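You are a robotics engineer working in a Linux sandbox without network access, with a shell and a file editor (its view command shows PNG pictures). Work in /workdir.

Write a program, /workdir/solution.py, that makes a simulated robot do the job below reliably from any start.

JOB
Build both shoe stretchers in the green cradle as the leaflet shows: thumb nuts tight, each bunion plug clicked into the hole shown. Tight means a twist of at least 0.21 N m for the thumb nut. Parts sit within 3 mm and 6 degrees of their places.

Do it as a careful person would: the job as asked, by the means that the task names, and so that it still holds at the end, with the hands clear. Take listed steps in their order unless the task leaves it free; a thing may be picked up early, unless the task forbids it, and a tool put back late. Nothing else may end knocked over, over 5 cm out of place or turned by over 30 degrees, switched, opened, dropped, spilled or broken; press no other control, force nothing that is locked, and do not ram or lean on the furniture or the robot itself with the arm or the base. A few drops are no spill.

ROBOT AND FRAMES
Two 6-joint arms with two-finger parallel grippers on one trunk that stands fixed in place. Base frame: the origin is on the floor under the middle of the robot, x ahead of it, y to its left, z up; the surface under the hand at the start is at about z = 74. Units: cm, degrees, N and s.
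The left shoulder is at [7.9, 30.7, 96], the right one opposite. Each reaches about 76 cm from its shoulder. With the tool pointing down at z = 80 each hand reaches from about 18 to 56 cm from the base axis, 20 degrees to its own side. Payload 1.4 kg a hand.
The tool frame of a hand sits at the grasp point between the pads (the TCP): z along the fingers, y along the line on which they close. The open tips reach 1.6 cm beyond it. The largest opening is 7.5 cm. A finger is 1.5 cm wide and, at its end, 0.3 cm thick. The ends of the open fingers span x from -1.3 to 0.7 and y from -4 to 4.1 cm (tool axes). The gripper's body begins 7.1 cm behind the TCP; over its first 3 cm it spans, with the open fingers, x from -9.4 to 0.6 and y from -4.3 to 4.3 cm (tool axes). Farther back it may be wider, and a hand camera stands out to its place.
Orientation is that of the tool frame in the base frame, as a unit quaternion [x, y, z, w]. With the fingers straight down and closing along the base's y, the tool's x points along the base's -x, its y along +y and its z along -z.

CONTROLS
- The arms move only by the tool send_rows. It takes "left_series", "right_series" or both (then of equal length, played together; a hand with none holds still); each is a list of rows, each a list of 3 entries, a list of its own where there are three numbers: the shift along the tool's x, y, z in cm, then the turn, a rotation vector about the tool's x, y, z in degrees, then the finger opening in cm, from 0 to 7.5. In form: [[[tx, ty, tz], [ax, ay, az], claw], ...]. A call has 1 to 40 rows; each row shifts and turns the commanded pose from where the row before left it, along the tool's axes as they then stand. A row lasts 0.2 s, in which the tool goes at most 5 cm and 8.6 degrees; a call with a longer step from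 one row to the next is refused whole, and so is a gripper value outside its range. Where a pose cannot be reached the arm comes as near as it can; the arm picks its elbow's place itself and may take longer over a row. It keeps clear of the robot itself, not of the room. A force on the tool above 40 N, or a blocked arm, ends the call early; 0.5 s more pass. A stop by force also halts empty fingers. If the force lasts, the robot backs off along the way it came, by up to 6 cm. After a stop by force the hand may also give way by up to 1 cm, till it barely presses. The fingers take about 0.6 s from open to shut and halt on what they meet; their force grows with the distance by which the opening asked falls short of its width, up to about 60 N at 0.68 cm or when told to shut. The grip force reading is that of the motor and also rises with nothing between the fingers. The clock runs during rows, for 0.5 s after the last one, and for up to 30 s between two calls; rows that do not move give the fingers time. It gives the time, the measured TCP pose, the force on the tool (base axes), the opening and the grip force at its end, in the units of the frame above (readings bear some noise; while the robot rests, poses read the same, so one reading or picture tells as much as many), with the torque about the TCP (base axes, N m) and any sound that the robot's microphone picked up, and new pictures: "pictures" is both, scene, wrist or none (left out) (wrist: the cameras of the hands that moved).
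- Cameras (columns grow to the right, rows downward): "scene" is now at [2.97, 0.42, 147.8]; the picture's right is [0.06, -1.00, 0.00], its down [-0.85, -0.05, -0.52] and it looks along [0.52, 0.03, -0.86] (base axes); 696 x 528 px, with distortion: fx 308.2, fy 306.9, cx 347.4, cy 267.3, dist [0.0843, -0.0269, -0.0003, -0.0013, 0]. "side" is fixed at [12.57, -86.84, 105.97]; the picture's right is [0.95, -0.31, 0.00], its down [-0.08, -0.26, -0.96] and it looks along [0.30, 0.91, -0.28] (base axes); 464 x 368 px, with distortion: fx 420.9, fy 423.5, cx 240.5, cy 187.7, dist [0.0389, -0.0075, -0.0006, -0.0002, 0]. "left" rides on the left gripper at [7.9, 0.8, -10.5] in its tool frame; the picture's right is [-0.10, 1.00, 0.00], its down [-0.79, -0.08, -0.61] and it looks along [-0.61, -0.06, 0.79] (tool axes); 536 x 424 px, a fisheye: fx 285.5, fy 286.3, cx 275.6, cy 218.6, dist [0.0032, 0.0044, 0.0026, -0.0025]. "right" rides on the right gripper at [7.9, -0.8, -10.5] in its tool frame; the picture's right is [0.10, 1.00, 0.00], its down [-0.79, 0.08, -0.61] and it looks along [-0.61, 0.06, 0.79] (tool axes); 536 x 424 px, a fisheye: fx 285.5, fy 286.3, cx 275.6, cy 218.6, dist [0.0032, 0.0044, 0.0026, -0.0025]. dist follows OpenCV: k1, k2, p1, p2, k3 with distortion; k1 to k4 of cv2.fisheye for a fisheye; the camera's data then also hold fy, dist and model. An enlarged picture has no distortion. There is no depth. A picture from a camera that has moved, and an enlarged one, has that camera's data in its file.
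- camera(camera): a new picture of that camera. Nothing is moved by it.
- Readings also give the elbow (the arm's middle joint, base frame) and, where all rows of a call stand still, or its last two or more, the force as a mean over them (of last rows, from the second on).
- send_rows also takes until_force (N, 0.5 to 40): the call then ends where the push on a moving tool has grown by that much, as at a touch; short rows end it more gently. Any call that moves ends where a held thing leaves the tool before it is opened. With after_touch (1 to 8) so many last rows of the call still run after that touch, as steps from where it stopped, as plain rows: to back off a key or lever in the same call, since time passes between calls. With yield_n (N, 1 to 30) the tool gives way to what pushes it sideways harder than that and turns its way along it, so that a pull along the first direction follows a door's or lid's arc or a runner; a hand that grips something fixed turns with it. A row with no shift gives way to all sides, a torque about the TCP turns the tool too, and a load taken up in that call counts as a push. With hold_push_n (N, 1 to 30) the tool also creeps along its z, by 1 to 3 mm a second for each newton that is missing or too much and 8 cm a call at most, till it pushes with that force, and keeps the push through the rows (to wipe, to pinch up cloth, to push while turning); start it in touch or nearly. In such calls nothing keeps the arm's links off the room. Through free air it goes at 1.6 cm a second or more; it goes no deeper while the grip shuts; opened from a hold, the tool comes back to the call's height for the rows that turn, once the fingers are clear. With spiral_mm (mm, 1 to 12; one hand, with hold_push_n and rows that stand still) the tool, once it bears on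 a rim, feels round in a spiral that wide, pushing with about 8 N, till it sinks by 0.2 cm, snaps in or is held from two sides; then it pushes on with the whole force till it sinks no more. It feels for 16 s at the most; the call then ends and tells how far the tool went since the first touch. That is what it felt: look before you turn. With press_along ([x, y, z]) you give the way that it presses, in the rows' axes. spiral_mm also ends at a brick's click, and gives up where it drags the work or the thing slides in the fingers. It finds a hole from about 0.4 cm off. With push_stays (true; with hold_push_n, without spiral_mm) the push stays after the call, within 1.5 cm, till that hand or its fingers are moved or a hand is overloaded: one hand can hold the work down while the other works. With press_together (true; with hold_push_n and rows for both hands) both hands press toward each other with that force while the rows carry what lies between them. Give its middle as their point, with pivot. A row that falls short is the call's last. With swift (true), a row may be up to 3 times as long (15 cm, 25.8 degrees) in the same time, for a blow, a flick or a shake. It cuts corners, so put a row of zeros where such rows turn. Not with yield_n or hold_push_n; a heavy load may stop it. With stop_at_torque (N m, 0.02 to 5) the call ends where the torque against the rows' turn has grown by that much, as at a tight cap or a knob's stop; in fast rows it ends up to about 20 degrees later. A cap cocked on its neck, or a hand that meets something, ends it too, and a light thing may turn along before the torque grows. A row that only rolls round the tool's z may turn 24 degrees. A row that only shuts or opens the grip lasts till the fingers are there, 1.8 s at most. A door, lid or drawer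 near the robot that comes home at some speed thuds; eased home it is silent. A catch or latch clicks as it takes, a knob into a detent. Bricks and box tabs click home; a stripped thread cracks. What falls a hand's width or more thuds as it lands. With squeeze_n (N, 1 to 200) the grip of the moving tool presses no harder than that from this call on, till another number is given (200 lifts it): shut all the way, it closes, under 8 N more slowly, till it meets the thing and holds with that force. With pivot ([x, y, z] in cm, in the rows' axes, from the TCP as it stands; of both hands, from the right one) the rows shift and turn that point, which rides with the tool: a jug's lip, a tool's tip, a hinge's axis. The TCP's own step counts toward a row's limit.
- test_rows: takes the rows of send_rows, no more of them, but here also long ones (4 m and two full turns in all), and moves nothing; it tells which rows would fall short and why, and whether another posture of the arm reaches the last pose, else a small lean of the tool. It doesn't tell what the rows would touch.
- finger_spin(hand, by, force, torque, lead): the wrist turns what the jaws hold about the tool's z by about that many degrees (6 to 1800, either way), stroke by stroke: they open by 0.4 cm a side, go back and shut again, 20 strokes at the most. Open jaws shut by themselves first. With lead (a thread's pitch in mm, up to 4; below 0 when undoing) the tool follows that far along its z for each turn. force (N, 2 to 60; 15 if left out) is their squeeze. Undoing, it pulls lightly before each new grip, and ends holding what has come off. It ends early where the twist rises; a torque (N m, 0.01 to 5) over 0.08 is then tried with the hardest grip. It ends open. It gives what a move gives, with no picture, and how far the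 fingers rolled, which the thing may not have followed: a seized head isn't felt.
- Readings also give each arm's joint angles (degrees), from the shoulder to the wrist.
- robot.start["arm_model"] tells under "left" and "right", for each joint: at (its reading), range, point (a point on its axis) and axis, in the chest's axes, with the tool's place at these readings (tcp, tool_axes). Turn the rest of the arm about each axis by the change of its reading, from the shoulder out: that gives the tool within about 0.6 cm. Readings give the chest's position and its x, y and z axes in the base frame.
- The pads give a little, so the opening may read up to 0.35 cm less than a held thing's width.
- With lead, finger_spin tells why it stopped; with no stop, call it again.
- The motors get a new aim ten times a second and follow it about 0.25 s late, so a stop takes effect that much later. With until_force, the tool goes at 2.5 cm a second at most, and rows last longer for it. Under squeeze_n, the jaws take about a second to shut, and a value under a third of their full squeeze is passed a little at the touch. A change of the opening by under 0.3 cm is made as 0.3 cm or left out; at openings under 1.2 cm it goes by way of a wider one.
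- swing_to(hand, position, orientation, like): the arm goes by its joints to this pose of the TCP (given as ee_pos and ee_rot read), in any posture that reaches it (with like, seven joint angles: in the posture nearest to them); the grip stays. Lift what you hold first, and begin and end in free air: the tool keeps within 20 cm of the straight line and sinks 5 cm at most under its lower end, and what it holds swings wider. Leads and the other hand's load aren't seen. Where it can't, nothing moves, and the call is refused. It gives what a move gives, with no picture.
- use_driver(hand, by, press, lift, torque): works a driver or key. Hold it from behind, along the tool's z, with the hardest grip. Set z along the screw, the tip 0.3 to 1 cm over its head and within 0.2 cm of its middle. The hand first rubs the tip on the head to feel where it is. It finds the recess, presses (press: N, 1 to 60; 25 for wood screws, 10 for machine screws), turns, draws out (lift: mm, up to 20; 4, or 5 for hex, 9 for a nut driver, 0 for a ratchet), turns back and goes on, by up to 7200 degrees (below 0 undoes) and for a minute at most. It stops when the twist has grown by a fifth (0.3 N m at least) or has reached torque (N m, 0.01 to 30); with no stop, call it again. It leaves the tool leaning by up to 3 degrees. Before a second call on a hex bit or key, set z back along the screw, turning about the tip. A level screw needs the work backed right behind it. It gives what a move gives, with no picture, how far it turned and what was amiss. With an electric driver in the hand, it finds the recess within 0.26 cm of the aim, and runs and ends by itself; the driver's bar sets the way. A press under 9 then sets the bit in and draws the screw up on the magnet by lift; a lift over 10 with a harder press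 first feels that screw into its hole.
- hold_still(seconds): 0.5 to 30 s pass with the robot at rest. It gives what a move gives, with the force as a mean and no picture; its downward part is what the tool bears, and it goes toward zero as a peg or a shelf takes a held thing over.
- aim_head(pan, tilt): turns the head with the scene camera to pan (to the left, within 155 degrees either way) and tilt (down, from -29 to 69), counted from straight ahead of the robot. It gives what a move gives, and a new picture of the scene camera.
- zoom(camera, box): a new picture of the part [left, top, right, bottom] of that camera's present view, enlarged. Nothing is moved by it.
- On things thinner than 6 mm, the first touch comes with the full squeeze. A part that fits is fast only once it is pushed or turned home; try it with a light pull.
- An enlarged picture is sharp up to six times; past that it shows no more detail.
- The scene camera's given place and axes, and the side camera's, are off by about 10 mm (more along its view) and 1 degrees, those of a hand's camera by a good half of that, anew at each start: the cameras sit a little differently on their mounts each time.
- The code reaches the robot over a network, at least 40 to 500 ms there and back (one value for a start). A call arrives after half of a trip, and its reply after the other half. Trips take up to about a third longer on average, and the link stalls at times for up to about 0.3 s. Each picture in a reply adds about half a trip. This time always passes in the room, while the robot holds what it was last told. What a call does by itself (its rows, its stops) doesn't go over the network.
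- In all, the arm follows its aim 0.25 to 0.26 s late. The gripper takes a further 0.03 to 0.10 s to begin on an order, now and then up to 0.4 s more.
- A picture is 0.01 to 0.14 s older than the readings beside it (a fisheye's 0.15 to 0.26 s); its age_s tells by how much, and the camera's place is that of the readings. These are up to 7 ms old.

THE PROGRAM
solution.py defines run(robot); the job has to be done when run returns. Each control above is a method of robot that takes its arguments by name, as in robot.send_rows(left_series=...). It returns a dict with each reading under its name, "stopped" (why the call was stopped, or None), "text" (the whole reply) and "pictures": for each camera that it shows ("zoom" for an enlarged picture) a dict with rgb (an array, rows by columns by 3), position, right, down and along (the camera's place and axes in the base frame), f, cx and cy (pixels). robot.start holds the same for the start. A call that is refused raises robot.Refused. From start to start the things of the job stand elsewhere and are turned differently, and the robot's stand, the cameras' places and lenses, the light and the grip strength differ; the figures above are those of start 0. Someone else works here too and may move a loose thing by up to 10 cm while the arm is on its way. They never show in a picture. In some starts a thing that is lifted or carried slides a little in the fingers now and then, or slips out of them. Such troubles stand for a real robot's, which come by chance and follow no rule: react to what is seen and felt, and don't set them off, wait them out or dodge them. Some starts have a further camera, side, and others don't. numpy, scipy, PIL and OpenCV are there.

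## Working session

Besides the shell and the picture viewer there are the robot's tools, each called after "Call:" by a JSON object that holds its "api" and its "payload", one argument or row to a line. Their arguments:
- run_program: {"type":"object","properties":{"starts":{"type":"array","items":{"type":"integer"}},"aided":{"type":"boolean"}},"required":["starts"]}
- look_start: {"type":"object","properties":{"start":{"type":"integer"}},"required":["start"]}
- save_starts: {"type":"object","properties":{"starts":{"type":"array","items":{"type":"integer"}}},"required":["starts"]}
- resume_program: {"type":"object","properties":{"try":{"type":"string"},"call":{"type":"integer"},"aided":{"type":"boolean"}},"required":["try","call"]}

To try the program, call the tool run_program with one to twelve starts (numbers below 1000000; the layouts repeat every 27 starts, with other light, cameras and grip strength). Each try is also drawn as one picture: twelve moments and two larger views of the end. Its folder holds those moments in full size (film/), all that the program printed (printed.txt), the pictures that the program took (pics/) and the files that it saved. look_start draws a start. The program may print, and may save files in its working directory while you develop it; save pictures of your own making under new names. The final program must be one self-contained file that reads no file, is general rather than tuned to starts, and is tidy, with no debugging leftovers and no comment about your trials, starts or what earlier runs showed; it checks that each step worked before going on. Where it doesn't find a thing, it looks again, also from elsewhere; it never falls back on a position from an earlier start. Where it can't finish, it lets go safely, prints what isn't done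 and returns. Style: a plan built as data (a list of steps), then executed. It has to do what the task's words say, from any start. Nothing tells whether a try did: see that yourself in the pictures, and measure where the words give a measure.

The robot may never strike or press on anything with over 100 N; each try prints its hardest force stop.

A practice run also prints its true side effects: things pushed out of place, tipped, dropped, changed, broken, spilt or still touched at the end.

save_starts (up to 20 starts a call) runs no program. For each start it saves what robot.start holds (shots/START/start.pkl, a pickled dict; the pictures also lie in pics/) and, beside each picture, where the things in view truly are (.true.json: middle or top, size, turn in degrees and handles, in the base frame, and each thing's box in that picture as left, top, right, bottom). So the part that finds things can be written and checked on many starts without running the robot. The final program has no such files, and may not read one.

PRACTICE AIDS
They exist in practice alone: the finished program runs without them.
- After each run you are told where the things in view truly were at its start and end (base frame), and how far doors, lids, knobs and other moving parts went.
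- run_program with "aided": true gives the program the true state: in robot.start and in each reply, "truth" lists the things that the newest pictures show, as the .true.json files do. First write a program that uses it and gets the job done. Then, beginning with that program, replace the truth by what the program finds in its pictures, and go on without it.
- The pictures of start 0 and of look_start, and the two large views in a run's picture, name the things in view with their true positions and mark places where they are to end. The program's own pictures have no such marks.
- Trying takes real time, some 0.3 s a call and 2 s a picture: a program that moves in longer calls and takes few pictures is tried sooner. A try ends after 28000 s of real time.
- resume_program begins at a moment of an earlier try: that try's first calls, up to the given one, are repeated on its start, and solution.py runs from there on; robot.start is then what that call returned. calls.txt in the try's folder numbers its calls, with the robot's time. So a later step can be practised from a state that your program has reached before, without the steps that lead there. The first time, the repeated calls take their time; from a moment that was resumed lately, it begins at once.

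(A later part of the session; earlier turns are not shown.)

```bash
cd /workdir && grep -h -A12 "\] pick spindle" runs/04[356]_start*/dev.txt | grep "picked width" | awk '{print $4}' | sort | uniq -c; sed -n '/def pick(/,/def let_go/p' p/90_build.py; sed -n '/^def nipping/,/^def stage_costs/p' p/70_plan.py; cat p/[0-9]*.py > /tmp/final.py; python3 -m pyflakes /tmp/final.py; awk 'length>130{print FILENAME": "FNR": "length}' p/*.py
```

```text
      1 0.7
      2 0.71
     14 0.72
     25 0.73
      6 0.74
      2 0.75
    def pick(self, part, leg):
        """Takes a part up, after looking at it from right above."""
        arm, kind, grip, anchor = leg.arm, part.kind, leg.grip, part.anchor

        def over(height):
            start = shift(*part.anchor - anchor) @ leg.start if kind.round else part.T
            return shift(0, 0, height) @ start @ grip.tool @ shift(0, leg.aside, 0)

        part.tried.append((arm, grip))
        self.travel(arm, arm.towards(over(HOVER)), grip.opening)
        for height in (2.2, 0):
            part.cov = part.cov + doubt(0.1, 0.02, 0.4, 1.5)
            view = self.look(arm)
            self.confirm(part)
            gone = self.scene.forget([view]) if height else []
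            if gone:
                self.scene.find(self.wanted, [view])
                crowding = self.scene.relief(part).crowding(over(0.3)[None], grip.opening, arm.side)
                if np.isinf(crowding) or part in gone or not all(other.kind.round for other in gone):
                    raise Trouble('a part has been moved')
            arm.move(arm.towards(over(height)), step=0.8, free=height > 0)
        for within in (0.15, 0.15, 0.2, 0.3, 0.4, 0.4) if kind.round else (0.25, 0.25, 0.3, 0.4, 0.5):
            self.look(arm)
            if np.linalg.norm(between(arm.tool(), over(0))[:3]) < within:
                break
            arm.move(arm.towards(over(0)), free=False)
        else:
            raise Trouble(f'the hand does not get to the {kind.name}')
        self.shut(arm, part, grip)
        self.lift(arm)
        self.look(arm)

    def shut(self, arm, part, grip):
        """Shuts the fingers on a part, and checks by their opening that they have it."""
        if grip.nip:
            for claw in np.linspace(grip.opening, NIPPED, 7)[1:]:
                arm.grip(claw, GENTLE, 3)
            grip = grip._replace(width=min(arm.width, grip.width))
        else:
            if part.kind.round:
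                arm.grip(0, GENTLE, 8)
            arm.grip(0, part.kind.squeeze, 6)
        part.take_up(arm.tool(), grip)
        arm.held = part
        if not max(grip.width - 0.45, NIPPED + 0.1) < arm.width < grip.width + 0.3:
            self.let_go(arm)
            raise Trouble(f'the fingers missed the {part.kind.name}')

    def let_go(self, arm, opening=None):
def nipping(arm, part, relief):
    """A leg for a round part at the limit of reach: the fingertips nip it however it lies and set it down nearer."""
    kind, away = part.kind, (part.anchor - arm.chain.points[0]) * (1, 1, 0)
    angles = np.mgrid[-24:25:3, 120:140, -48:49:6].reshape(3, -1).T * DEG + np.arctan2(away[1], away[0]) * X
    R = Rotation.from_euler('ZYZ', angles).as_matrix()
    spans = (apply(part.T, kind.shape.corners) - part.anchor) @ R[:, :, 1].T
    widths, centres = np.ptp(spans, axis=0), R[:, :, 1] * (spans.max(0) + spans.min(0))[:, None] / 2
    skews = np.arcsin(np.abs(R[:, :, 1] @ part.T[:3, 2]).clip(0, 1)) / DEG
    price, best, tool = np.inf, 0, part.T
    for up in np.arange(-0.35, 1, 0.15):
        if kind.shape.distance(apply(inverse(part.T), part.anchor + (up + 0.4) * Z)) < -0.1:
            beyond = 0.25 * (1 - max(up, 0)) * unit(R[:, :, 2] * (1, 1, 0))
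            tools = pose(R, part.anchor + centres + beyond + up * Z - R @ FINGER_CORNER)
            cost = strain(arm, tools) + (skews / 25) ** 2 + (20 * max(up, 0) * R[:, 2, 1]) ** 2 + 10 * (up + 0.35)
            some = cost < price
            cost[some] += relief.crowding(tools[some], widths[some] + 0.7, arm.side)
            if cost.min() < price:
                price, best, tool = cost.min(), cost.argmin(), tools[cost.argmin()]
    grip = Grip(inverse(part.T) @ tool, kind.anchor, widths[best], widths[best] + 0.7, 0., True)
    spots, tolls = (column[::7] for column in stages(kind, relief))
    goals = pose(part.T[:3, :3], spots[:, :3, 3] * (1, 1, 0) + (kind.height(part.T[:3, :3]) + 0.3) * Z)
    cost = strain(arm, goals @ grip.tool) + tolls + relief.crowding(goals @ grip.tool, grip.opening, arm.side)
    return Leg(arm, grip, part.T, 0., goals[cost.argmin()], False, price if np.isfinite(cost.min()) else np.inf)


def stage_costs(arms, kind, variants):
p/50_kinds.py: 28: 137
p/50_kinds.py: 99: 133
p/60_scene.py: 225: 135
p/70_plan.py: 69: 131
p/80_job.py: 97: 133
python3.13: No module named pyflakes
```

```bash
cd /workdir; ls; wc -l p/*.py; awk 'length>130{print FILENAME":"FNR": "length}' p/*.py
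```

```text
G.json
T0.pkl
Ts.pkl
a1.py
a2.pkl
a2.py
a3.py
aims10.pkl
b1.py
b2.py
b3.py
b4.py
b5.py
c1.py
dev.py
dev.txt
devlib.py
e1.py
e10.py
e11.py
e12.py
e13.py
e14.py
e15.py
e16.py
e17.py
e18.py
e19.py
e2.py
e3.py
e30.py
e31.py
e4.py
e5.py
e6.py
e7.py
e8.py
e9.py
ed.py
ed1.py
ed2.py
ed3.py
ed4.py
ex.py
ex_034_start9.pkl
ex_038_start12.pkl
exp1.py
exp2.py
exp3.py
exp4.py
f1.py
fingers.pkl
full.py
g1.py
g2.py
g3.py
g4.py
g5.py
g6.py
geo.py
hook.py
lst.py
m1.py
m2.py
m3.py
m4.py
m5.py
m6.py
mk
mont.py
mounts.pkl
p
p_bak1
p_bak2
p_bak3
p_bak4
p_bak5
p_bak6
pics
r1.py
r1a.txt
r1b.txt
r2.py
r3.py
rj.py
rp.py
runs
shots
show.py
sm
solution.py
src
start0
sub.py
sx
t1.py
t10.py
t11.py
t12.py
t13.py
t14.py
t15.py
t16.py
t17.py
t18.py
t19.py
t2.py
t20.py
t21.py
t22.py
t23.py
t24.py
t25.py
t26.py
t3.py
t4.py
t5.py
t6.py
t7.py
t8.py
t9.py
things.pkl
u1.py
u2.py
u3.py
u4.py
u5.py
u6.py
viz
w1.py
w2.py
w3.py
w4.py
w5.py
w6.py
w7.py
zooms.pkl
    90 p/10_geometry.py
   180 p/20_shapes.py
   219 p/30_vision.py
   334 p/40_arm.py
   110 p/50_kinds.py
   353 p/60_scene.py
   267 p/70_plan.py
   168 p/80_job.py
   396 p/90_build.py
  2117 total
p/50_kinds.py:28: 137
p/50_kinds.py:99: 133
p/60_scene.py:225: 135
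p/70_plan.py:69: 131
p/80_job.py:97: 133
```

```bash
cd /workdir; cat p/10_geometry.py p/20_shapes.py
```

```text
"""Builds the two shoe stretchers of the leaflet in the green cradle.

All poses are 4x4 matrices in the bench frame: its origin lies on the board under the middle of the
cradle, x points away from the robot and z up. Lengths are in cm. A twist is a small shift and
rotation vector, in bench axes, about the origin of the thing that it moves.
"""
from collections import Counter, namedtuple
from copy import copy
from functools import partial

import cv2
import numpy as np
from scipy.spatial import ConvexHull
from scipy.spatial.transform import Rotation

DEG = np.pi / 180
X, Y, Z = np.eye(3)
DOWN = np.diag([-1., 1, -1])        # the tool's axes when it points straight down
RANDOM = np.random.default_rng(0)


class Trouble(Exception):
    """A move or a check did not work out."""


# ---------------------------------------------------------------------------------- geometry

def unit(v):
    return v / (np.linalg.norm(v, axis=-1, keepdims=True) + 1e-12)


def turn(vector):
    return Rotation.from_rotvec(vector).as_matrix()


def rotvec(R):
    return Rotation.from_matrix(R).as_rotvec()


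def pose(R=np.eye(3), p=np.zeros(3)):
    R, p = np.asarray(R, float), np.asarray(p, float)
    T = np.zeros(np.broadcast_shapes(R.shape[:-2], p.shape[:-1]) + (4, 4))
    T[..., :3, :3], T[..., :3, 3], T[..., 3, 3] = R, p, 1
    return T


def shift(x, y, z):
    return pose(p=[x, y, z])


def inverse(T):
    R = np.swapaxes(T[..., :3, :3], -1, -2)
    return pose(R, -(R @ T[..., :3, 3:])[..., 0])


def apply(T, points):
    return np.asarray(points, float) @ T[:3, :3].T + T[:3, 3]


def nudge(T, twist):
    return pose(turn(twist[3:]) @ T[:3, :3], T[:3, 3] + twist[:3])


def between(A, B):
    """The twist that takes pose A to pose B."""
    return np.r_[B[:3, 3] - A[:3, 3], rotvec(B[:3, :3] @ A[:3, :3].T)]


def carry(source, point):
    """The matrix that turns a twist about the point source into the same motion about another point."""
    A = np.eye(6)
    A[:3, 3:] = np.cross(point - source, np.eye(3))
    return A


def pointing(direction, to=Z):
    """The least rotation that makes a direction point another way, or straight up."""
    axis = np.cross(direction, to)
    angle = np.arctan2(np.linalg.norm(axis), direction @ to)
    return turn(angle * (unit(axis) if np.linalg.norm(axis) > 1e-6 else X))


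def spins(step):
    return turn(np.arange(0, 360, step)[:, None] * DEG * Z)


def doubt(across, up, lean, yaw):
    """The covariance of a pose, from its spreads in cm and degrees."""
    return np.diag(np.r_[across, across, up, lean * DEG, lean * DEG, yaw * DEG] ** 2)


# ---------------------------------------------------------------------------------- shapes

DECK, TABLE, LANE = 1.4, -0.87, 6.2
TOE_HOLES = [(-5.04, 3.6), (-2.44, 3.1), (0.16, 2.68), (1.86, 2.68), (3.56, 2.68)]
HOLE_LINE = 0.48


class Shape:
    """The edges of a thing, to lay over pictures, and its convex pieces, which hide and obstruct."""

    def __init__(self, step=0.06):
        self.corners, self.edges, self.pieces, self.step = np.zeros((0, 3)), [], [], step

    def loft(self, rings, material, splits=()):
        G = np.array(rings, float)
        count, n, first = len(G), G.shape[1], len(self.corners)
        self.corners = np.vstack([self.corners, G.reshape(-1, 3)])
        H = np.roll(G, -1, 1)
        normals, middles = unit(np.cross(H[1:] - G[:-1], G[1:] - H[:-1])), (G[1:] + G[:-1]) / 2
        normals *= np.sign((normals * (middles - middles.mean(1, keepdims=True))).sum())
        caps = [unit(np.cross(G[i], H[i]).sum(0)) for i in (0, -1)]
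        caps = [np.tile(c * np.sign(c @ (G[i].mean(0) - G.mean((0, 1)))), (1, n, 1)) for c, i in zip(caps, (0, -1))]
        faces = np.concatenate([caps[0], normals, caps[1]])
        for i in range(count):
            for j in range(n):
                a = first + i * n
                self.edges.append((a + j, a + (j + 1) % n, faces[i, j], faces[i + 1, j], material, False))
                if i < count - 1:
                    self.edges.append((a + j, a + n + j, normals[i, j - 1], normals[i, j], material, False))
        cuts = [0, *splits, count - 1]
        self.pieces += [G[a:b + 1].reshape(-1, 3) for a, b in zip(cuts, cuts[1:])]
        return self

    def box(self, x0, x1, y0, y1, z0, z1, material):
        return self.loft([[(x0, y0, z), (x1, y0, z), (x1, y1, z), (x0, y1, z)] for z in (z0, z1)], material)

    def turned(self, at, profile, material, axis=2, n=20):
        angles = np.arange(n) * 2 * np.pi / n
        circle = np.c_[np.cos(angles), np.sin(angles), np.zeros(n)] * 2 / (1 + np.cos(np.pi / n))
        return self.loft([at + np.roll(r * circle + h * Z, (axis + 1) % 3, 1) for r, h in profile], material)

    def patch(self, rim, facing):
        """A dark flat patch on the surface."""
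        rim, first = np.array(rim, float), len(self.corners)
        self.corners = np.vstack([self.corners, rim])
        for j in range(len(rim)):
            k = (j + 1) % len(rim)
            self.edges.append((first + j, first + k, facing, unit(rim[j] + rim[k] - 2 * rim.mean(0)), 'hole', True))
        return self

    def hole(self, at, radius, slope=0., up=1.):
        angles = np.arange(16) * np.pi / 8
        rim = at + 1.01 * radius * np.c_[np.cos(angles), np.sin(angles), slope * np.cos(angles)]
        return self.patch(rim, up * unit(np.array([-slope, 0, 1.])))

    def done(self):
        a, b, face1, face2, material, flat = map(np.array, zip(*self.edges))
        along = self.corners[b] - self.corners[a]
        counts = np.maximum(1, np.round(np.linalg.norm(along, axis=1) / self.step)).astype(int)
        counts[(face1 * face2).sum(1) > 0.99999] = 0
        e = np.repeat(np.arange(len(a)), counts)
        self.tangents = along[e] / counts[e, None]
        order = np.arange(len(e)) - np.repeat(np.cumsum(counts) - counts, counts) + 0.5
        self.points = self.corners[a[e]] + self.tangents * order[:, None]
        self.face1, self.face2, self.material, self.flat = face1[e], face2[e], material[e], flat[e]
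        self.sharp = (self.face1 * self.face2).sum(1) < 0.5
        self.outward = np.where(self.flat[:, None], self.face2, self.face1 + self.face2)
        self.middle = (self.corners.min(0) + self.corners.max(0)) / 2
        self.radius = np.linalg.norm(self.corners - self.middle, axis=1).max()
        self.solids = []
        for piece in self.pieces:
            planes = ConvexHull(piece).equations
            planes = planes[np.unique(np.round(planes, 3), axis=0, return_index=True)[1]]
            centre = (piece.max(0) + piece.min(0)) / 2
            self.solids.append((planes, centre, np.linalg.norm(piece - centre, axis=1).max()))
        return self

    def hides(self, eye, points, grow):
        """Which points have this shape between them and the eye, all in the shape's own frame."""
        hidden, rays = np.zeros(len(points), bool), points - eye
        squares = (rays * rays).sum(1)
        for planes, centre, radius in self.solids:
            nearest = eye + np.clip(rays @ (centre - eye) / squares, 0, 1)[:, None] * rays
            i = np.flatnonzero((((nearest - centre) ** 2).sum(1) < (radius + grow + 0.05) ** 2) & ~hidden)
            if len(i):
                rate = rays[i] @ planes[:, :3].T
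                rate[np.abs(rate) < 1e-9] = 1e-9
                t = (grow - planes[:, :3] @ eye - planes[:, 3]) / rate
                hidden[i] = np.where(rate < 0, t, 0).max(1).clip(0) < np.where(rate > 0, t, 1).min(1).clip(None, 1)
        return hidden

    def distance(self, points):
        """A lower bound on the distance of each point from the shape, below zero inside it."""
        return np.min([(points @ planes[:, :3].T + planes[:, 3]).max(-1) for planes, _, _ in self.solids], 0)


def bench_shape():
    s = Shape(0.1).box(-15.4, 15.4, -11.93, 11.93, 0, DECK - 0.03, 'green')
    s.box(-17.86, 17.84, -43.85, 43.85, TABLE + 0.05, 0, 'board')
    for side in (1, -1):
        y, foot = side * LANE, DECK - 0.03
        for k in (1, -1):
            s.box(5.03, 11., *sorted([y + k * 2.9, y + k * 3.32]), foot, DECK + 0.48, 'rail')
            s.box(-10.81, -6.09, *sorted([y + k * 1.91, y + k * 2.27]), foot, DECK + 0.55, 'rail')
            s.box(*sorted([-8.45 + k * 2., -8.45 + k * 2.36]), y - 1.91, y + 1.91, foot, DECK + 0.55, 'rail')
        s.box(-11.45, 11.45, side * 40.46 - 1.4, side * 40.46 + 1.4, 0, 1.31, 'rack')
        for x in (-9, -3, 3, 9):
            s.hole([x, side * 40.46, 1.31], 0.33)
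    return s.done()


def leaflet_shape():
    """The sheet lies in its own xy plane, with x running up from its foot."""
    s = Shape(0.2).box(0, 30.1, -20.6, 20.6, -0.2, 0, 'rail')
    for rim in ([(8.13, -7.07), (8.13, -12.43), (1.13, -12.45), (1.13, -7.05)],
                [(24.97, 16.19), (24.01, 11.73), (18.95, 13.7), (20.11, 18.41)],
                [(9., 11.7), (7.4, 6.2), (1.4, 8.8), (3., 14.4)]):
        s.patch([(x, y, 0) for x, y in rim], Z)
    return s.done()


def spindle_shape():
    s = Shape().box(3.06, 11.95, -2.77, 2.77, 0, 0.6, 'metal').box(2.65, 4.7, -0.62, 0.62, 0, 2.3, 'metal')
    s.box(-10.27, -6.63, -1.75, 1.75, 0, 2.2, 'metal')
    pins = [(x, k * 2.12, 0.6, top) for x, top in ((6.2, 3.8), (10.5, 3.4)) for k in (1, -1)]
    for x, y, foot, top in pins + [(-9.4, 0, 2.2, 6.4), (-7.3, 0, 2.2, 4.)]:
        s.turned([x, y, 0], [(0.29, foot), (0.29, top - 0.15), (0.2, top)], 'pin')
    s.turned(1.4 * Z, [(0.33, -13.), (0.33, 2.65)], 'rod', axis=0)
    return s.turned(1.4 * Z, [(0.78, -14.98), (1.24, -14.7), (1.24, -13.31), (0.78, -13.02)], 'black', axis=0).done()


def toe_shape(side, wood):
    rings = []
    for x, y, z in [(-6.65, 1.36, 3.6), (-3.65, 1.56, 3.6), (-1.43, 1.77, 2.68), (1.5, 1.77, 2.68),
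                    (3.5, 1.6, 2.68), (5., 1.08, 2.68), (6., 0.36, 2.25), (6.65, -0.91, 1.83)]:
        r = 0.5 if x > 6.5 else 0.88
        bend = [(x, y - r + r * np.cos(a), z - r + r * np.sin(a)) for a in np.linspace(0, np.pi / 2, 5)]
        rings.append([(x, -1.8, 0), (x, y, 0), *bend, (x, -1.8, z)])
    s = Shape().loft(np.array(rings) * [1, side, 1], wood, splits=[2])
    for i, (x, z) in enumerate(TOE_HOLES):
        s.hole([x, -HOLE_LINE * side, z], 0.32, slope=-0.414 * (i == 1))
    return s.done()


def heel_shape(wood):
    rings, r = [], 0.52
    for d, z in [(0, 0)] + [(r - r * np.cos(a), 2.8 - r + r * np.sin(a)) for a in np.linspace(0, np.pi / 2, 4)]:
        back = [(-0.49 - (2.6 - d) * np.cos(a), (2.69 - d) * np.sin(a), z) for a in np.linspace(-90, 90, 17) * DEG]
        rings.append([(3.21, d - 2.7, z), *back, (3.21, 2.7 - d, z)])
    return Shape().loft(rings, wood).hole([0, 0, 2.8], 0.34).hole([2.1, 0, 2.8], 0.34).done()


def nut_shape():
    s = Shape().turned([0, 0, 0], [(1.39, -0.36), (1.39, 0.74), (1.27, 0.9)], 'brass', n=32)
    s.turned([0, 0, 0], [(0.77, -0.9), (0.77, -0.36)], 'brass')
    return s.hole([0, 0, 0.9], 0.32).hole([0, 0, -0.9], 0.32, up=-1.).done()


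def plug_shape(r, material):
    """The origin lies under the head, where the stem begins."""
    s = Shape(0.04).turned([0, 0, 0], [(r, 0), (r, 0.84), (0.72 * r, 1.26), (0.2 * r, 1.4)], material, n=28)
    return s.turned([0, 0, 0], [(0.17, -0.8), (0.26, -0.65), (0.26, 0)], material, n=14).done()


FINGERTIPS, FINGER_CORNER = np.array([0.2, 0, 1.6]), np.array([0.6, 0, 1.6])
FINGER_RINGS = [(1.6, -0.22, 0.6, 0.03, 0.23), (1.5, -0.34, 0.7, 0, 0.29), (-1.05, -2.5, 0.7, 0, 0.73),
                (-3.6, -5.3, 0.7, 0.2, 1.78), (-4.8, -8.9, 0.7, 0.3, 2.28), (-5.8, -8.9, 0.7, 0.4, 2.45)]


def finger_shape(side):
    """In the tool's axes, with the pad at y = 0."""
    rings = [[(x0, y0, z), (x1, y0, z), (x1, y1, z), (x0, y1, z)] for z, x0, x1, y0, y1 in FINGER_RINGS]
    return Shape().loft(np.array(rings) * [1, side, 1], 'finger', splits=[2, 3]).done()


BENCH, LEAFLET = bench_shape(), leaflet_shape()
FINGERS = {side: finger_shape(side) for side in (1, -1)}
PALM = Shape(0.5).box(-9.4, 0.8, -5.2, 5.2, -10., -5.63, 'finger').done()
```

```bash
cd /workdir; cat p/30_vision.py p/50_kinds.py
```

```text
# ---------------------------------------------------------------------------------- vision

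# How an outline of each material shows: weights on the step, from outside to inside, of
# log(R/G), log(G/B) and log brightness, and on the size of the brightness step whatever its sign.
CONTRAST = {
    'green': (-4, 0, 0, 0), 'board': (0, 5, 0, 0), 'metal': (2.5, -5, 0, 1), 'pin': (2, -4, 0, 1.5),
    'rod': (2, -3, 0, 0), 'cedar': (4, 0, 0, 0.5), 'beech': (2, 2, 0, 2.5), 'rack': (4, 0, -1, 0.5),
    'blue': (-1.2, -1.2, 0, 0), 'black': (0, -1, -1.3, 0), 'brass': (1, 2.5, 0, 0.3), 'hole': (0, 0, -2, 0),
    'rail': (0, 0, 0, 2.5), 'crease': (0, 0, 0, 2.5), 'finger': (0, 0, -1.3, 0),
}
PIXEL_NOISE = 2.
Outline = namedtuple('Outline', 'points pixels normals materials')


def tones(rgb):
    f = np.log(rgb + 8)
    return np.stack([f[..., 0] - f[..., 1], f[..., 1] - f[..., 2], f.mean(-1)], -1)


def sample(image, pixels):
    pixels = pixels.astype(np.float32)
    return cv2.remap(image, pixels[..., 0], pixels[..., 1], cv2.INTER_LINEAR, borderMode=cv2.BORDER_REPLICATE)


class Body:
    """A shape at a pose that is known within a covariance."""

    def __init__(self, shape, T, cov=None, grow=-0.02):
        self.shape, self.T, self.cov, self.grow = shape, T, cov, grow
        self.match, self.shown = 0., 0


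class View:
    """A picture, the pose of its camera and the parts of the hand that are in it."""

    def __init__(self, picture, to_bench=np.eye(4), scale=1.):
        u, _, v = np.linalg.svd(np.array([picture['right'], picture['down'], picture['along']], float).T)
        self.T = to_bench @ pose(u @ v, picture['position'])
        self.focal = np.array([picture['f'], picture.get('fy', picture['f'])]) * scale
        self.centre = (np.array([picture['cx'], picture['cy']]) + 0.5) * scale - 0.5
        self.model, self.dist = picture.get('model'), picture.get('dist')
        rgb = cv2.resize(np.asarray(picture['rgb'], np.float32), None, fx=scale, fy=scale, interpolation=cv2.INTER_AREA)
        self.rgb = cv2.GaussianBlur(rgb, (0, 0), 0.6)
        self.hand = []

    def project(self, points):
        P = (points - self.T[:3, 3]) @ self.T[:3, :3]
        x, y, z, k = P[..., 0], P[..., 1], P[..., 2], self.dist
        if self.model == 'fisheye':
            r = np.hypot(x, y) + 1e-9
            t = np.minimum(np.arctan2(r, z), 1.7)
            s = t * t
            scale = t * (1 + s * (k[0] + s * (k[1] + s * (k[2] + s * k[3])))) / r
            return np.stack([x * scale, y * scale], -1) * self.focal + self.centre
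        x, y = x / np.maximum(z, 0.1), y / np.maximum(z, 0.1)
        if self.model == 'radial':
            s = np.minimum(x * x + y * y, 2.2)
            g = 1 + s * (k[0] + s * (k[1] + s * k[4]))
            x, y = (x * g + 2 * k[2] * x * y + k[3] * (s + 2 * x * x), y * g + k[2] * (s + 2 * y * y) + 2 * k[3] * x * y)
        return np.stack([x, y], -1) * self.focal + self.centre

    def inside(self, pixels):
        ok = ((pixels > 3) & (pixels < np.array(self.rgb.shape[1::-1]) - 4)).all(-1)
        return ok & (np.linalg.norm(pixels - self.centre, axis=-1) < 285) if self.model == 'fisheye' else ok

    def box(self, points):
        """The least part of the picture that holds these points and has the picture's proportions."""
        pixels, size = self.project(points), np.array(self.rgb.shape[1::-1], float)
        low, high = np.clip(pixels.min(0), 0, size), np.clip(pixels.max(0), 0, size)
        half = size * np.clip(((high - low) / size).max(), 0.2, 0.7) / 2
        middle = np.clip((low + high) / 2, half, size - half)
        return [int(v) for v in np.r_[middle - half, middle + half]]

    def clear(self, points, bodies):
        """Which points are hidden neither by the bodies nor by the hand."""
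        ok = np.ones(len(points), bool)
        for body in [*self.hand, *bodies]:
            N = inverse(body.T)
            ok[ok] = ~body.shape.hides(apply(N, self.T[:3, 3]), apply(N, points[ok]), body.grow)
        return ok

    def outline(self, body):
        """The edge points of a body that face the camera, a few pixels apart."""
        s, R = body.shape, body.T[:3, :3]
        rays = apply(inverse(body.T), self.T[:3, 3]) - s.points
        front1, front2 = np.einsum('ij,ij->i', rays, s.face1) > 0, np.einsum('ij,ij->i', rays, s.face2) > 0
        rim = (front1 != front2) | s.flat
        i = np.flatnonzero(np.where(s.flat, front1, rim | (front1 & front2 & s.sharp)))
        points = apply(body.T, s.points[i])
        pixels = self.project(points)
        along = self.project(points + s.tangents[i] @ R.T) - pixels
        ok = self.inside(pixels)
        run = np.cumsum(ok * np.minimum((1 + s.flat[i]) * np.linalg.norm(along, axis=1) / 3, 1))
        ok &= np.diff(np.floor(run), prepend=0) > 0
        i, points, pixels, along = i[ok], points[ok], pixels[ok], along[ok]
        normals = unit(np.c_[-along[:, 1], along[:, 0]])
        normals[((self.project(points + 0.01 * s.outward[i] @ R.T) - pixels) * normals).sum(1) < 0] *= -1
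        return Outline(points, pixels, normals, np.where(rim[i], s.material[i], 'crease'))

    def edges(self, line, reach):
        """Along each normal of an outline: the offsets of the likeliest edges and how well they suit."""
        steps = np.arange(-reach - 3, reach + 4)
        rays = line.pixels[:, None] + steps[:, None] * line.normals[:, None]
        aside = (line.normals[:, ::-1] * [-1, 1])[:, None]
        profile = sum(sample(self.rgb, rays + k * aside) for k in (-1, 0, 1)) / 3
        slope = np.linalg.norm(profile[:, 2:] - profile[:, :-2], axis=2)
        before, here, after = slope[:, 1:-3], slope[:, 2:-2], slope[:, 3:-1]
        F = tones(profile)
        step = (F[:, :-6] + F[:, 1:-5] - F[:, 5:-1] - F[:, 6:]) / 2
        weights = np.array([CONTRAST[m] for m in line.materials])
        suit = (step * weights[:, None, :3]).sum(2) + np.abs(step[..., 2]) * weights[:, 3:]
        suit = np.where((here > before) & (here >= after), np.clip(suit - 0.1, 0, 1) * here / (here + 8), 0)
        offsets = steps[3:-3] + 0.5 * (after - before) / np.maximum(2 * here - before - after, 1e-6)
        best = np.argsort(-suit, 1)[:, :4]
        return np.take_along_axis(offsets, best, 1), np.take_along_axis(suit, best, 1)

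    def gradient(self, line):
        """How far each point moves along its normal, in pixels, for a shift along each bench axis."""
        return np.stack([((self.project(line.points + 1e-3 * e) - line.pixels) * line.normals).sum(1) * 1e3
                         for e in (X, Y, Z)], 1)


def search(J, offsets, suit, reach):
    """The parameters, each of unit spread, that lay the most outline points on edges."""
    pick = RANDOM.permutation(len(J))[:250]
    J, offsets, suit = J[pick], offsets[pick], suit[pick]
    grid, n = np.arange(-reach - 1, reach + 1.1, 0.5), J.shape[1]
    mean, best, spread = np.zeros(n), np.zeros(n), np.eye(n)
    for width in np.geomspace(max(reach / 6, 1.2), 1, 6):
        table = (suit[:, None] * np.exp(-0.5 * ((grid[:, None] - offsets[:, None]) / width) ** 2)).max(2)
        table[:, [0, -1]] = 0
        tries = np.vstack([best, mean + RANDOM.standard_normal((600, n)) @ spread.T])
        at = np.clip(np.round((tries @ J.T + reach + 1) * 2), 0, len(grid) - 1).astype(int)
        score = table[np.arange(len(J)), at].sum(1) * 60 / max(len(J), 60) - 0.25 * (tries ** 2).sum(1)
        top = tries[np.argsort(-score)[:25]]
        best, mean = top[0], (top.mean(0) + top[0]) / 2
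        spread = np.linalg.cholesky(1.5 * np.cov(top.T) + 1e-3 * np.eye(n))
    return best


def root(cov):
    values, vectors = np.linalg.eigh(cov)
    return vectors * np.sqrt(np.maximum(values, 0))


def align(views, bodies, others=(), eye=None, held=None):
    """Moves the bodies, within their covariances, till their outlines lie on the edges in the views.

    The others only hide things. The eye is a body that carries the camera, the hand and the held
    body along; it is moved as well. Sets each body's cov, match (0 to 1) and shown (points in view).
    """
    movers = [b for b in (*bodies, eye) if b is not None and b.cov is not None]
    blocks = {b: slice(6 * i, 6 * i + 6) for i, b in enumerate(movers)}
    priors = {b: (b.T, root(b.cov)) for b in movers}
    riders = [(r, inverse(eye.T) @ r.T) for v in views for r in (v, *v.hand, held) if r] if eye else []
    z = np.zeros(6 * len(movers))

    def place():
        for b, (T, spread) in priors.items():
            b.T = nudge(T, spread @ z[blocks[b]])
        for rider, T in riders:
            rider.T = nudge(eye.T @ T, priors[held][1] @ z[blocks[held]]) if rider is held else eye.T @ T

    def measure(chosen, span):
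        rows = []
        for view in views:
            lines = [view.outline(b) for b in chosen]
            ok = view.clear(np.vstack([line.points for line in lines]), [*bodies, *others])
            for b, line, keep in zip(chosen, lines, np.split(ok, np.cumsum([len(line.points) for line in lines]))):
                if keep.sum() >= 4:
                    line = Outline(*[column[keep] for column in line])
                    g, J = view.gradient(line), np.zeros((keep.sum(), len(z)))
                    for mover, sign in ((b, 1), (None if b is held else eye, -1)):
                        if mover in blocks:
                            lever = np.cross(line.points - mover.T[:3, 3], g)
                            J[:, blocks[mover]] = sign * np.c_[g, lever] @ priors[mover][1]
                    rows.append((b, view, line, J))
        if not rows:
            return None
        J = np.vstack([row[3] for row in rows])
        reach = 4 if span is None else int(np.clip(3 * np.percentile(np.linalg.norm(J[:, span], axis=1), 80) + 2, 4, 50))
        offsets, suit = map(np.vstack, zip(*[view.edges(line, reach) for _, view, line, _ in rows]))
        return J, offsets, suit, reach, np.concatenate([[bodies.index(row[0])] * len(row[3]) for row in rows])

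    vague = [b for b in bodies if b.cov is not None and b.cov[0, 0] + b.cov[1, 1] > 0.12 ** 2]
    for mover in [eye] * (eye is not None) + vague:
        chosen = [b for b in bodies if b is not held and b not in vague] if mover is eye else [mover]
        for scale in (1., 0.3):
            seen = measure(chosen, blocks[mover]) if chosen else None
            if seen is None or seen[3] <= 4:
                break
            J, offsets, suit, reach, _ = seen
            z[blocks[mover]] += scale * search(scale * J[:, blocks[mover]], offsets, suit, reach)
            place()
            if reach < 12:
                break
    info, weight, owner = np.eye(len(z)), np.zeros(0), np.zeros(0)
    for widths in ((2.5, 2, 1.5, 1.2), (1.2, 1, 1, 1)):
        seen = measure(bodies, None)
        if seen is None:
            break
        J, offsets, suit, _, owner = seen
        dz = np.zeros(len(z))
        for width in widths:
            votes = suit * np.exp(-0.5 * ((offsets - (J @ dz)[:, None]) / width) ** 2)
            total = votes.sum(1)
            aim, weight = (votes * offsets).sum(1) / (total + 1e-12), total / (total + 0.15)
            info = J.T @ (J * weight[:, None]) / PIXEL_NOISE ** 2 + np.eye(len(z))
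            dz = np.linalg.solve(info, J.T @ (weight * aim) / PIXEL_NOISE ** 2 - z)
        z += dz
        place()
    posterior = np.linalg.inv(info)
    for b, (_, spread) in priors.items():
        b.cov = spread @ posterior[blocks[b], blocks[b]] @ spread.T
    for i, b in enumerate(bodies):
        b.shown = int((owner == i).sum())
        b.match = weight[owner == i].mean() if b.shown else 0.


# ---------------------------------------------------------------------------------- the parts and the hand

def hand_points():
    """Points on the left hand: place in the tool frame, side of the finger that carries it (or 0), and coarseness."""
    rings, rows = np.array(FINGER_RINGS), []
    for z in (1.58, 1.45, 1., 0.5, 0., -0.5, -1.05, -1.8, -2.7, -3.6, -4.2, -4.8, -5.8):
        x0, x1, y0, y1 = [np.interp(-z, -rings[:, 0], rings[:, k]) for k in range(1, 5)]
        x0, x1, coarse = x0 - 0.17, x1 + 0.15, int(z < -1.1)
        xs = np.linspace(x0, x1, int((x1 - x0) / (0.5 + 0.7 * coarse)) + 2)
        rows += [(x, side * y, z, side, coarse) for side in (1, -1) for x, y in [(x0, y0), (x1, y0), *zip(xs, [y1] * len(xs))]]
    rim = [(x, y) for x in np.linspace(-9, 0.5, 7) for y in np.linspace(-4.4, 4.4, 7) if x in (-9, 0.5) or abs(y) > 4]
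    rows += [(x, y, z, 0, 2) for x, y in rim for z in (-6.6, -8.8)]
    rows += [(-4.4 + 3 * np.cos(a), 3 * np.sin(a), z, 0, 2) for a in np.arange(8) * np.pi / 4 for z in (-11, -14, -17, -20)]
    rows += [(x, 0.08 * x, -11.7, 0, 2) for x in np.arange(0, 8, 1.)]
    rows += [(x, y, z, 0, 2) for x, z in ((7.2, -11.3), (8.85, -10.), (10.2, -11.75), (8.5, -13.)) for y in (-0.2, 0.9, 2.)]
    rows = np.array(rows)
    return rows[:, :3], rows[:, 3:4] * Y / 2, rows[:, 4].astype(int)


def hand(opening, side=1):
    """The points of the left or the right hand in its tool frame, for any array of openings."""
    mirror = np.stack(np.broadcast_arrays(1, side, 1), -1)[..., None, :]
    return (HAND + HAND_SPREAD * np.asarray(opening)[..., None, None]) * mirror


HAND, HAND_SPREAD, HAND_GRAIN = hand_points()
PADS = [((0., 0, 0.7), 0.), ((0.15, 0, 1.15), 0.4), ((0.3, 0, 1.3), 1.), ((0.5, 0, 1.42), 6.5)]     # points to grip with, and their cost
Grip = namedtuple('Grip', 'tool middle width opening cost nip', defaults=[False])


class Kind:
    """One sort of part: its shape and colour, and how it can lie, be held and be put in.

    rests: the part's directions that can point up, the usual one first; stages: those to put it down on.
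    holds: middle of the grip, closing axis, width, finger clearance and cost. The fingers may come from
    any side around the closing axis. seats: the points that must meet their counterparts; gap: how high
    over its place the part stays if they miss; slide: how high over it the hand may leave it to slide home.
    A round part is the same all round its z axis.
    """

    def __init__(self, name, shape, colour, rests, stages, holds, squeeze, seats, gap, anchor=None, round=False, slide=0.):
        self.name, self.shape, self.colour, self.squeeze, self.round = name, shape, colour, squeeze, round
        self.seats, self.gap, self.slide = np.array(seats, float), gap, slide
        self.least_shown = 15 * shape.radius ** 0.7     # so many points of the outline it takes to judge a match
        self.rests, self.stages = [[pointing(unit(np.array(up, float))) for up in ups] for ups in (rests, stages)]
        self.anchor = shape.middle if anchor is None else np.array(anchor)
        self.hull = shape.points[np.unique(np.round(shape.points / 0.8), axis=0, return_index=True)[1]]
        self.grips = []
        for middle, axis, width, room, cost in holds:
            y = np.array(axis, float)
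            start = unit(np.cross(np.cross(y, -Z), y)) if abs(y[2]) < 0.9 else X
            for sign in (1,) if round and abs(y[2]) < 0.9 else (1, -1):
                for z in turn(np.arange(0, 360, 5)[:, None] * DEG * y) @ start:
                    for pad, shallow in PADS[:2 + 2 * round]:
                        tool = pose(np.c_[np.cross(sign * y, z), sign * y, z], middle) @ pose(p=-np.array(pad))
                        if shape.distance(apply(tool, HAND[HAND_GRAIN == 2])).min() > 0.4:
                            self.grips.append(Grip(tool, np.array(middle), width, min(width + 2 * room, 7.5), cost + shallow))
        self.tools = np.array([g.tool for g in self.grips])

    def height(self, R):
        """How high the part's origin is over flat ground when it is turned by R."""
        return -(self.shape.corners @ R[2]).min()

    def alike(self, T, step=15):
        """All poses that cannot be told from T; a round part's first one has its y axis level."""
        if not self.round:
            return T[None]
        level = T @ pose(turn(np.arctan2(T[2, 1], T[2, 0]) * Z))
        return level @ pose(spins(step))

    def nearest(self, T, U):
        """Of the poses that cannot be told from T, the one that is turned most like U."""
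        M = T[:3, :3].T @ U[:3, :3]
        return T @ pose(turn(np.arctan2(M[1, 0] - M[0, 1], M[0, 0] + M[1, 1]) * Z)) if self.round else T


def tilts(*degrees):
    return [(np.sin(a * DEG), 0, np.cos(a * DEG)) for a in degrees]


def toe_kind(side, wood):
    holds = [((x, -0.015 * side, 1.5), Y, 3.57, 0.45, cost) for x, cost in ((-0.4, 0.), (1.2, 0.5))]
    holds.append(((-4.6, -0.15 * side, 2.5), Y, 3.32, 0.5, 2.))
    holds.append(((0.2, -0.4 * side, 1.34), Z, 2.68, 0.7, 2.))
    rests = [Z, Y, -Y, (-0.1, 0, -1), X]
    return Kind(f"{'left' if side > 0 else 'right'} {wood} toe half", toe_shape(side, wood), wood, rests, rests, holds, 40,
                [(TOE_HOLES[i][0], -HOLE_LINE * side, 0) for i in (1, 3)], 3.2, slide=0.6)


def heel_kind(wood):
    holds = [((0.8, 0, 1.4), Y, 5.39, 0.8, 0.), ((0.05, 0, 1.4), X, 6.3, 0.6, 1.), ((0.9, 0, 1.4), Z, 2.8, 0.7, 2.)]
    return Kind(f'{wood} heel block', heel_shape(wood), wood, [Z, -Z, Y, -Y, -X], [Z, Y, -Y, -X], holds, 40,
                [(0, 0, 0), (2.1, 0, 0)], 4.2)


def plug_kind(name, r, colour, rests):
    holds = [((0, 0, 0.5), Y, 2 * r, 0.55, 0.), ((0, 0, 0.8), Y, 2 * r, 0.55, 0.2), ((0, 0, 0.3), Z, 2.2, 0.6, 3.)]
    return Kind(name, plug_shape(r, colour), colour, rests, tilts(90, 120), holds, 25, [(0, 0, -0.8)], 0.8, (0, 0, 0.62), True, 0.15)


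SPINDLE = Kind('spindle', spindle_shape(), 'black', [Z, (0, 1, 0.3), (0, -1, 0.3), (0.14, 0, -1)], tilts(0, -4.2, 5),
               [((x, 0, 1.4), Y, 0.66, 1., cost) for x, cost in ((-1., 0.), (-3., 1.5), (1., 1.5))], 60,
               [(-8.45, 0, 0), (8., 0, 0)], 0.55, (-14, 0, 1.4))
TOES = {(wood, side): toe_kind(side, wood) for wood in ('beech', 'cedar') for side in (1, -1)}
HEELS = {wood: heel_kind(wood) for wood in ('beech', 'cedar')}
NUT = Kind('thumb nut', nut_shape(), 'brass', tilts(0, 41, 90, 180), [Z, X],
           [((0, 0, 0.2), Y, 2.78, 0.6, 0.), ((0, 0, 0), Z, 1.8, 0.6, 2.)], 30, [(0, 0, -0.9)], 1.4, (0, 0, 0.27), True, 0.5)
SMALL_PLUG = plug_kind('small bunion plug', 0.8, 'blue', tilts(90, 0, 52, 152, 180))
LARGE_PLUG = plug_kind('large bunion plug', 1.15, 'black', tilts(0, 39, 90, 160, 180))
```

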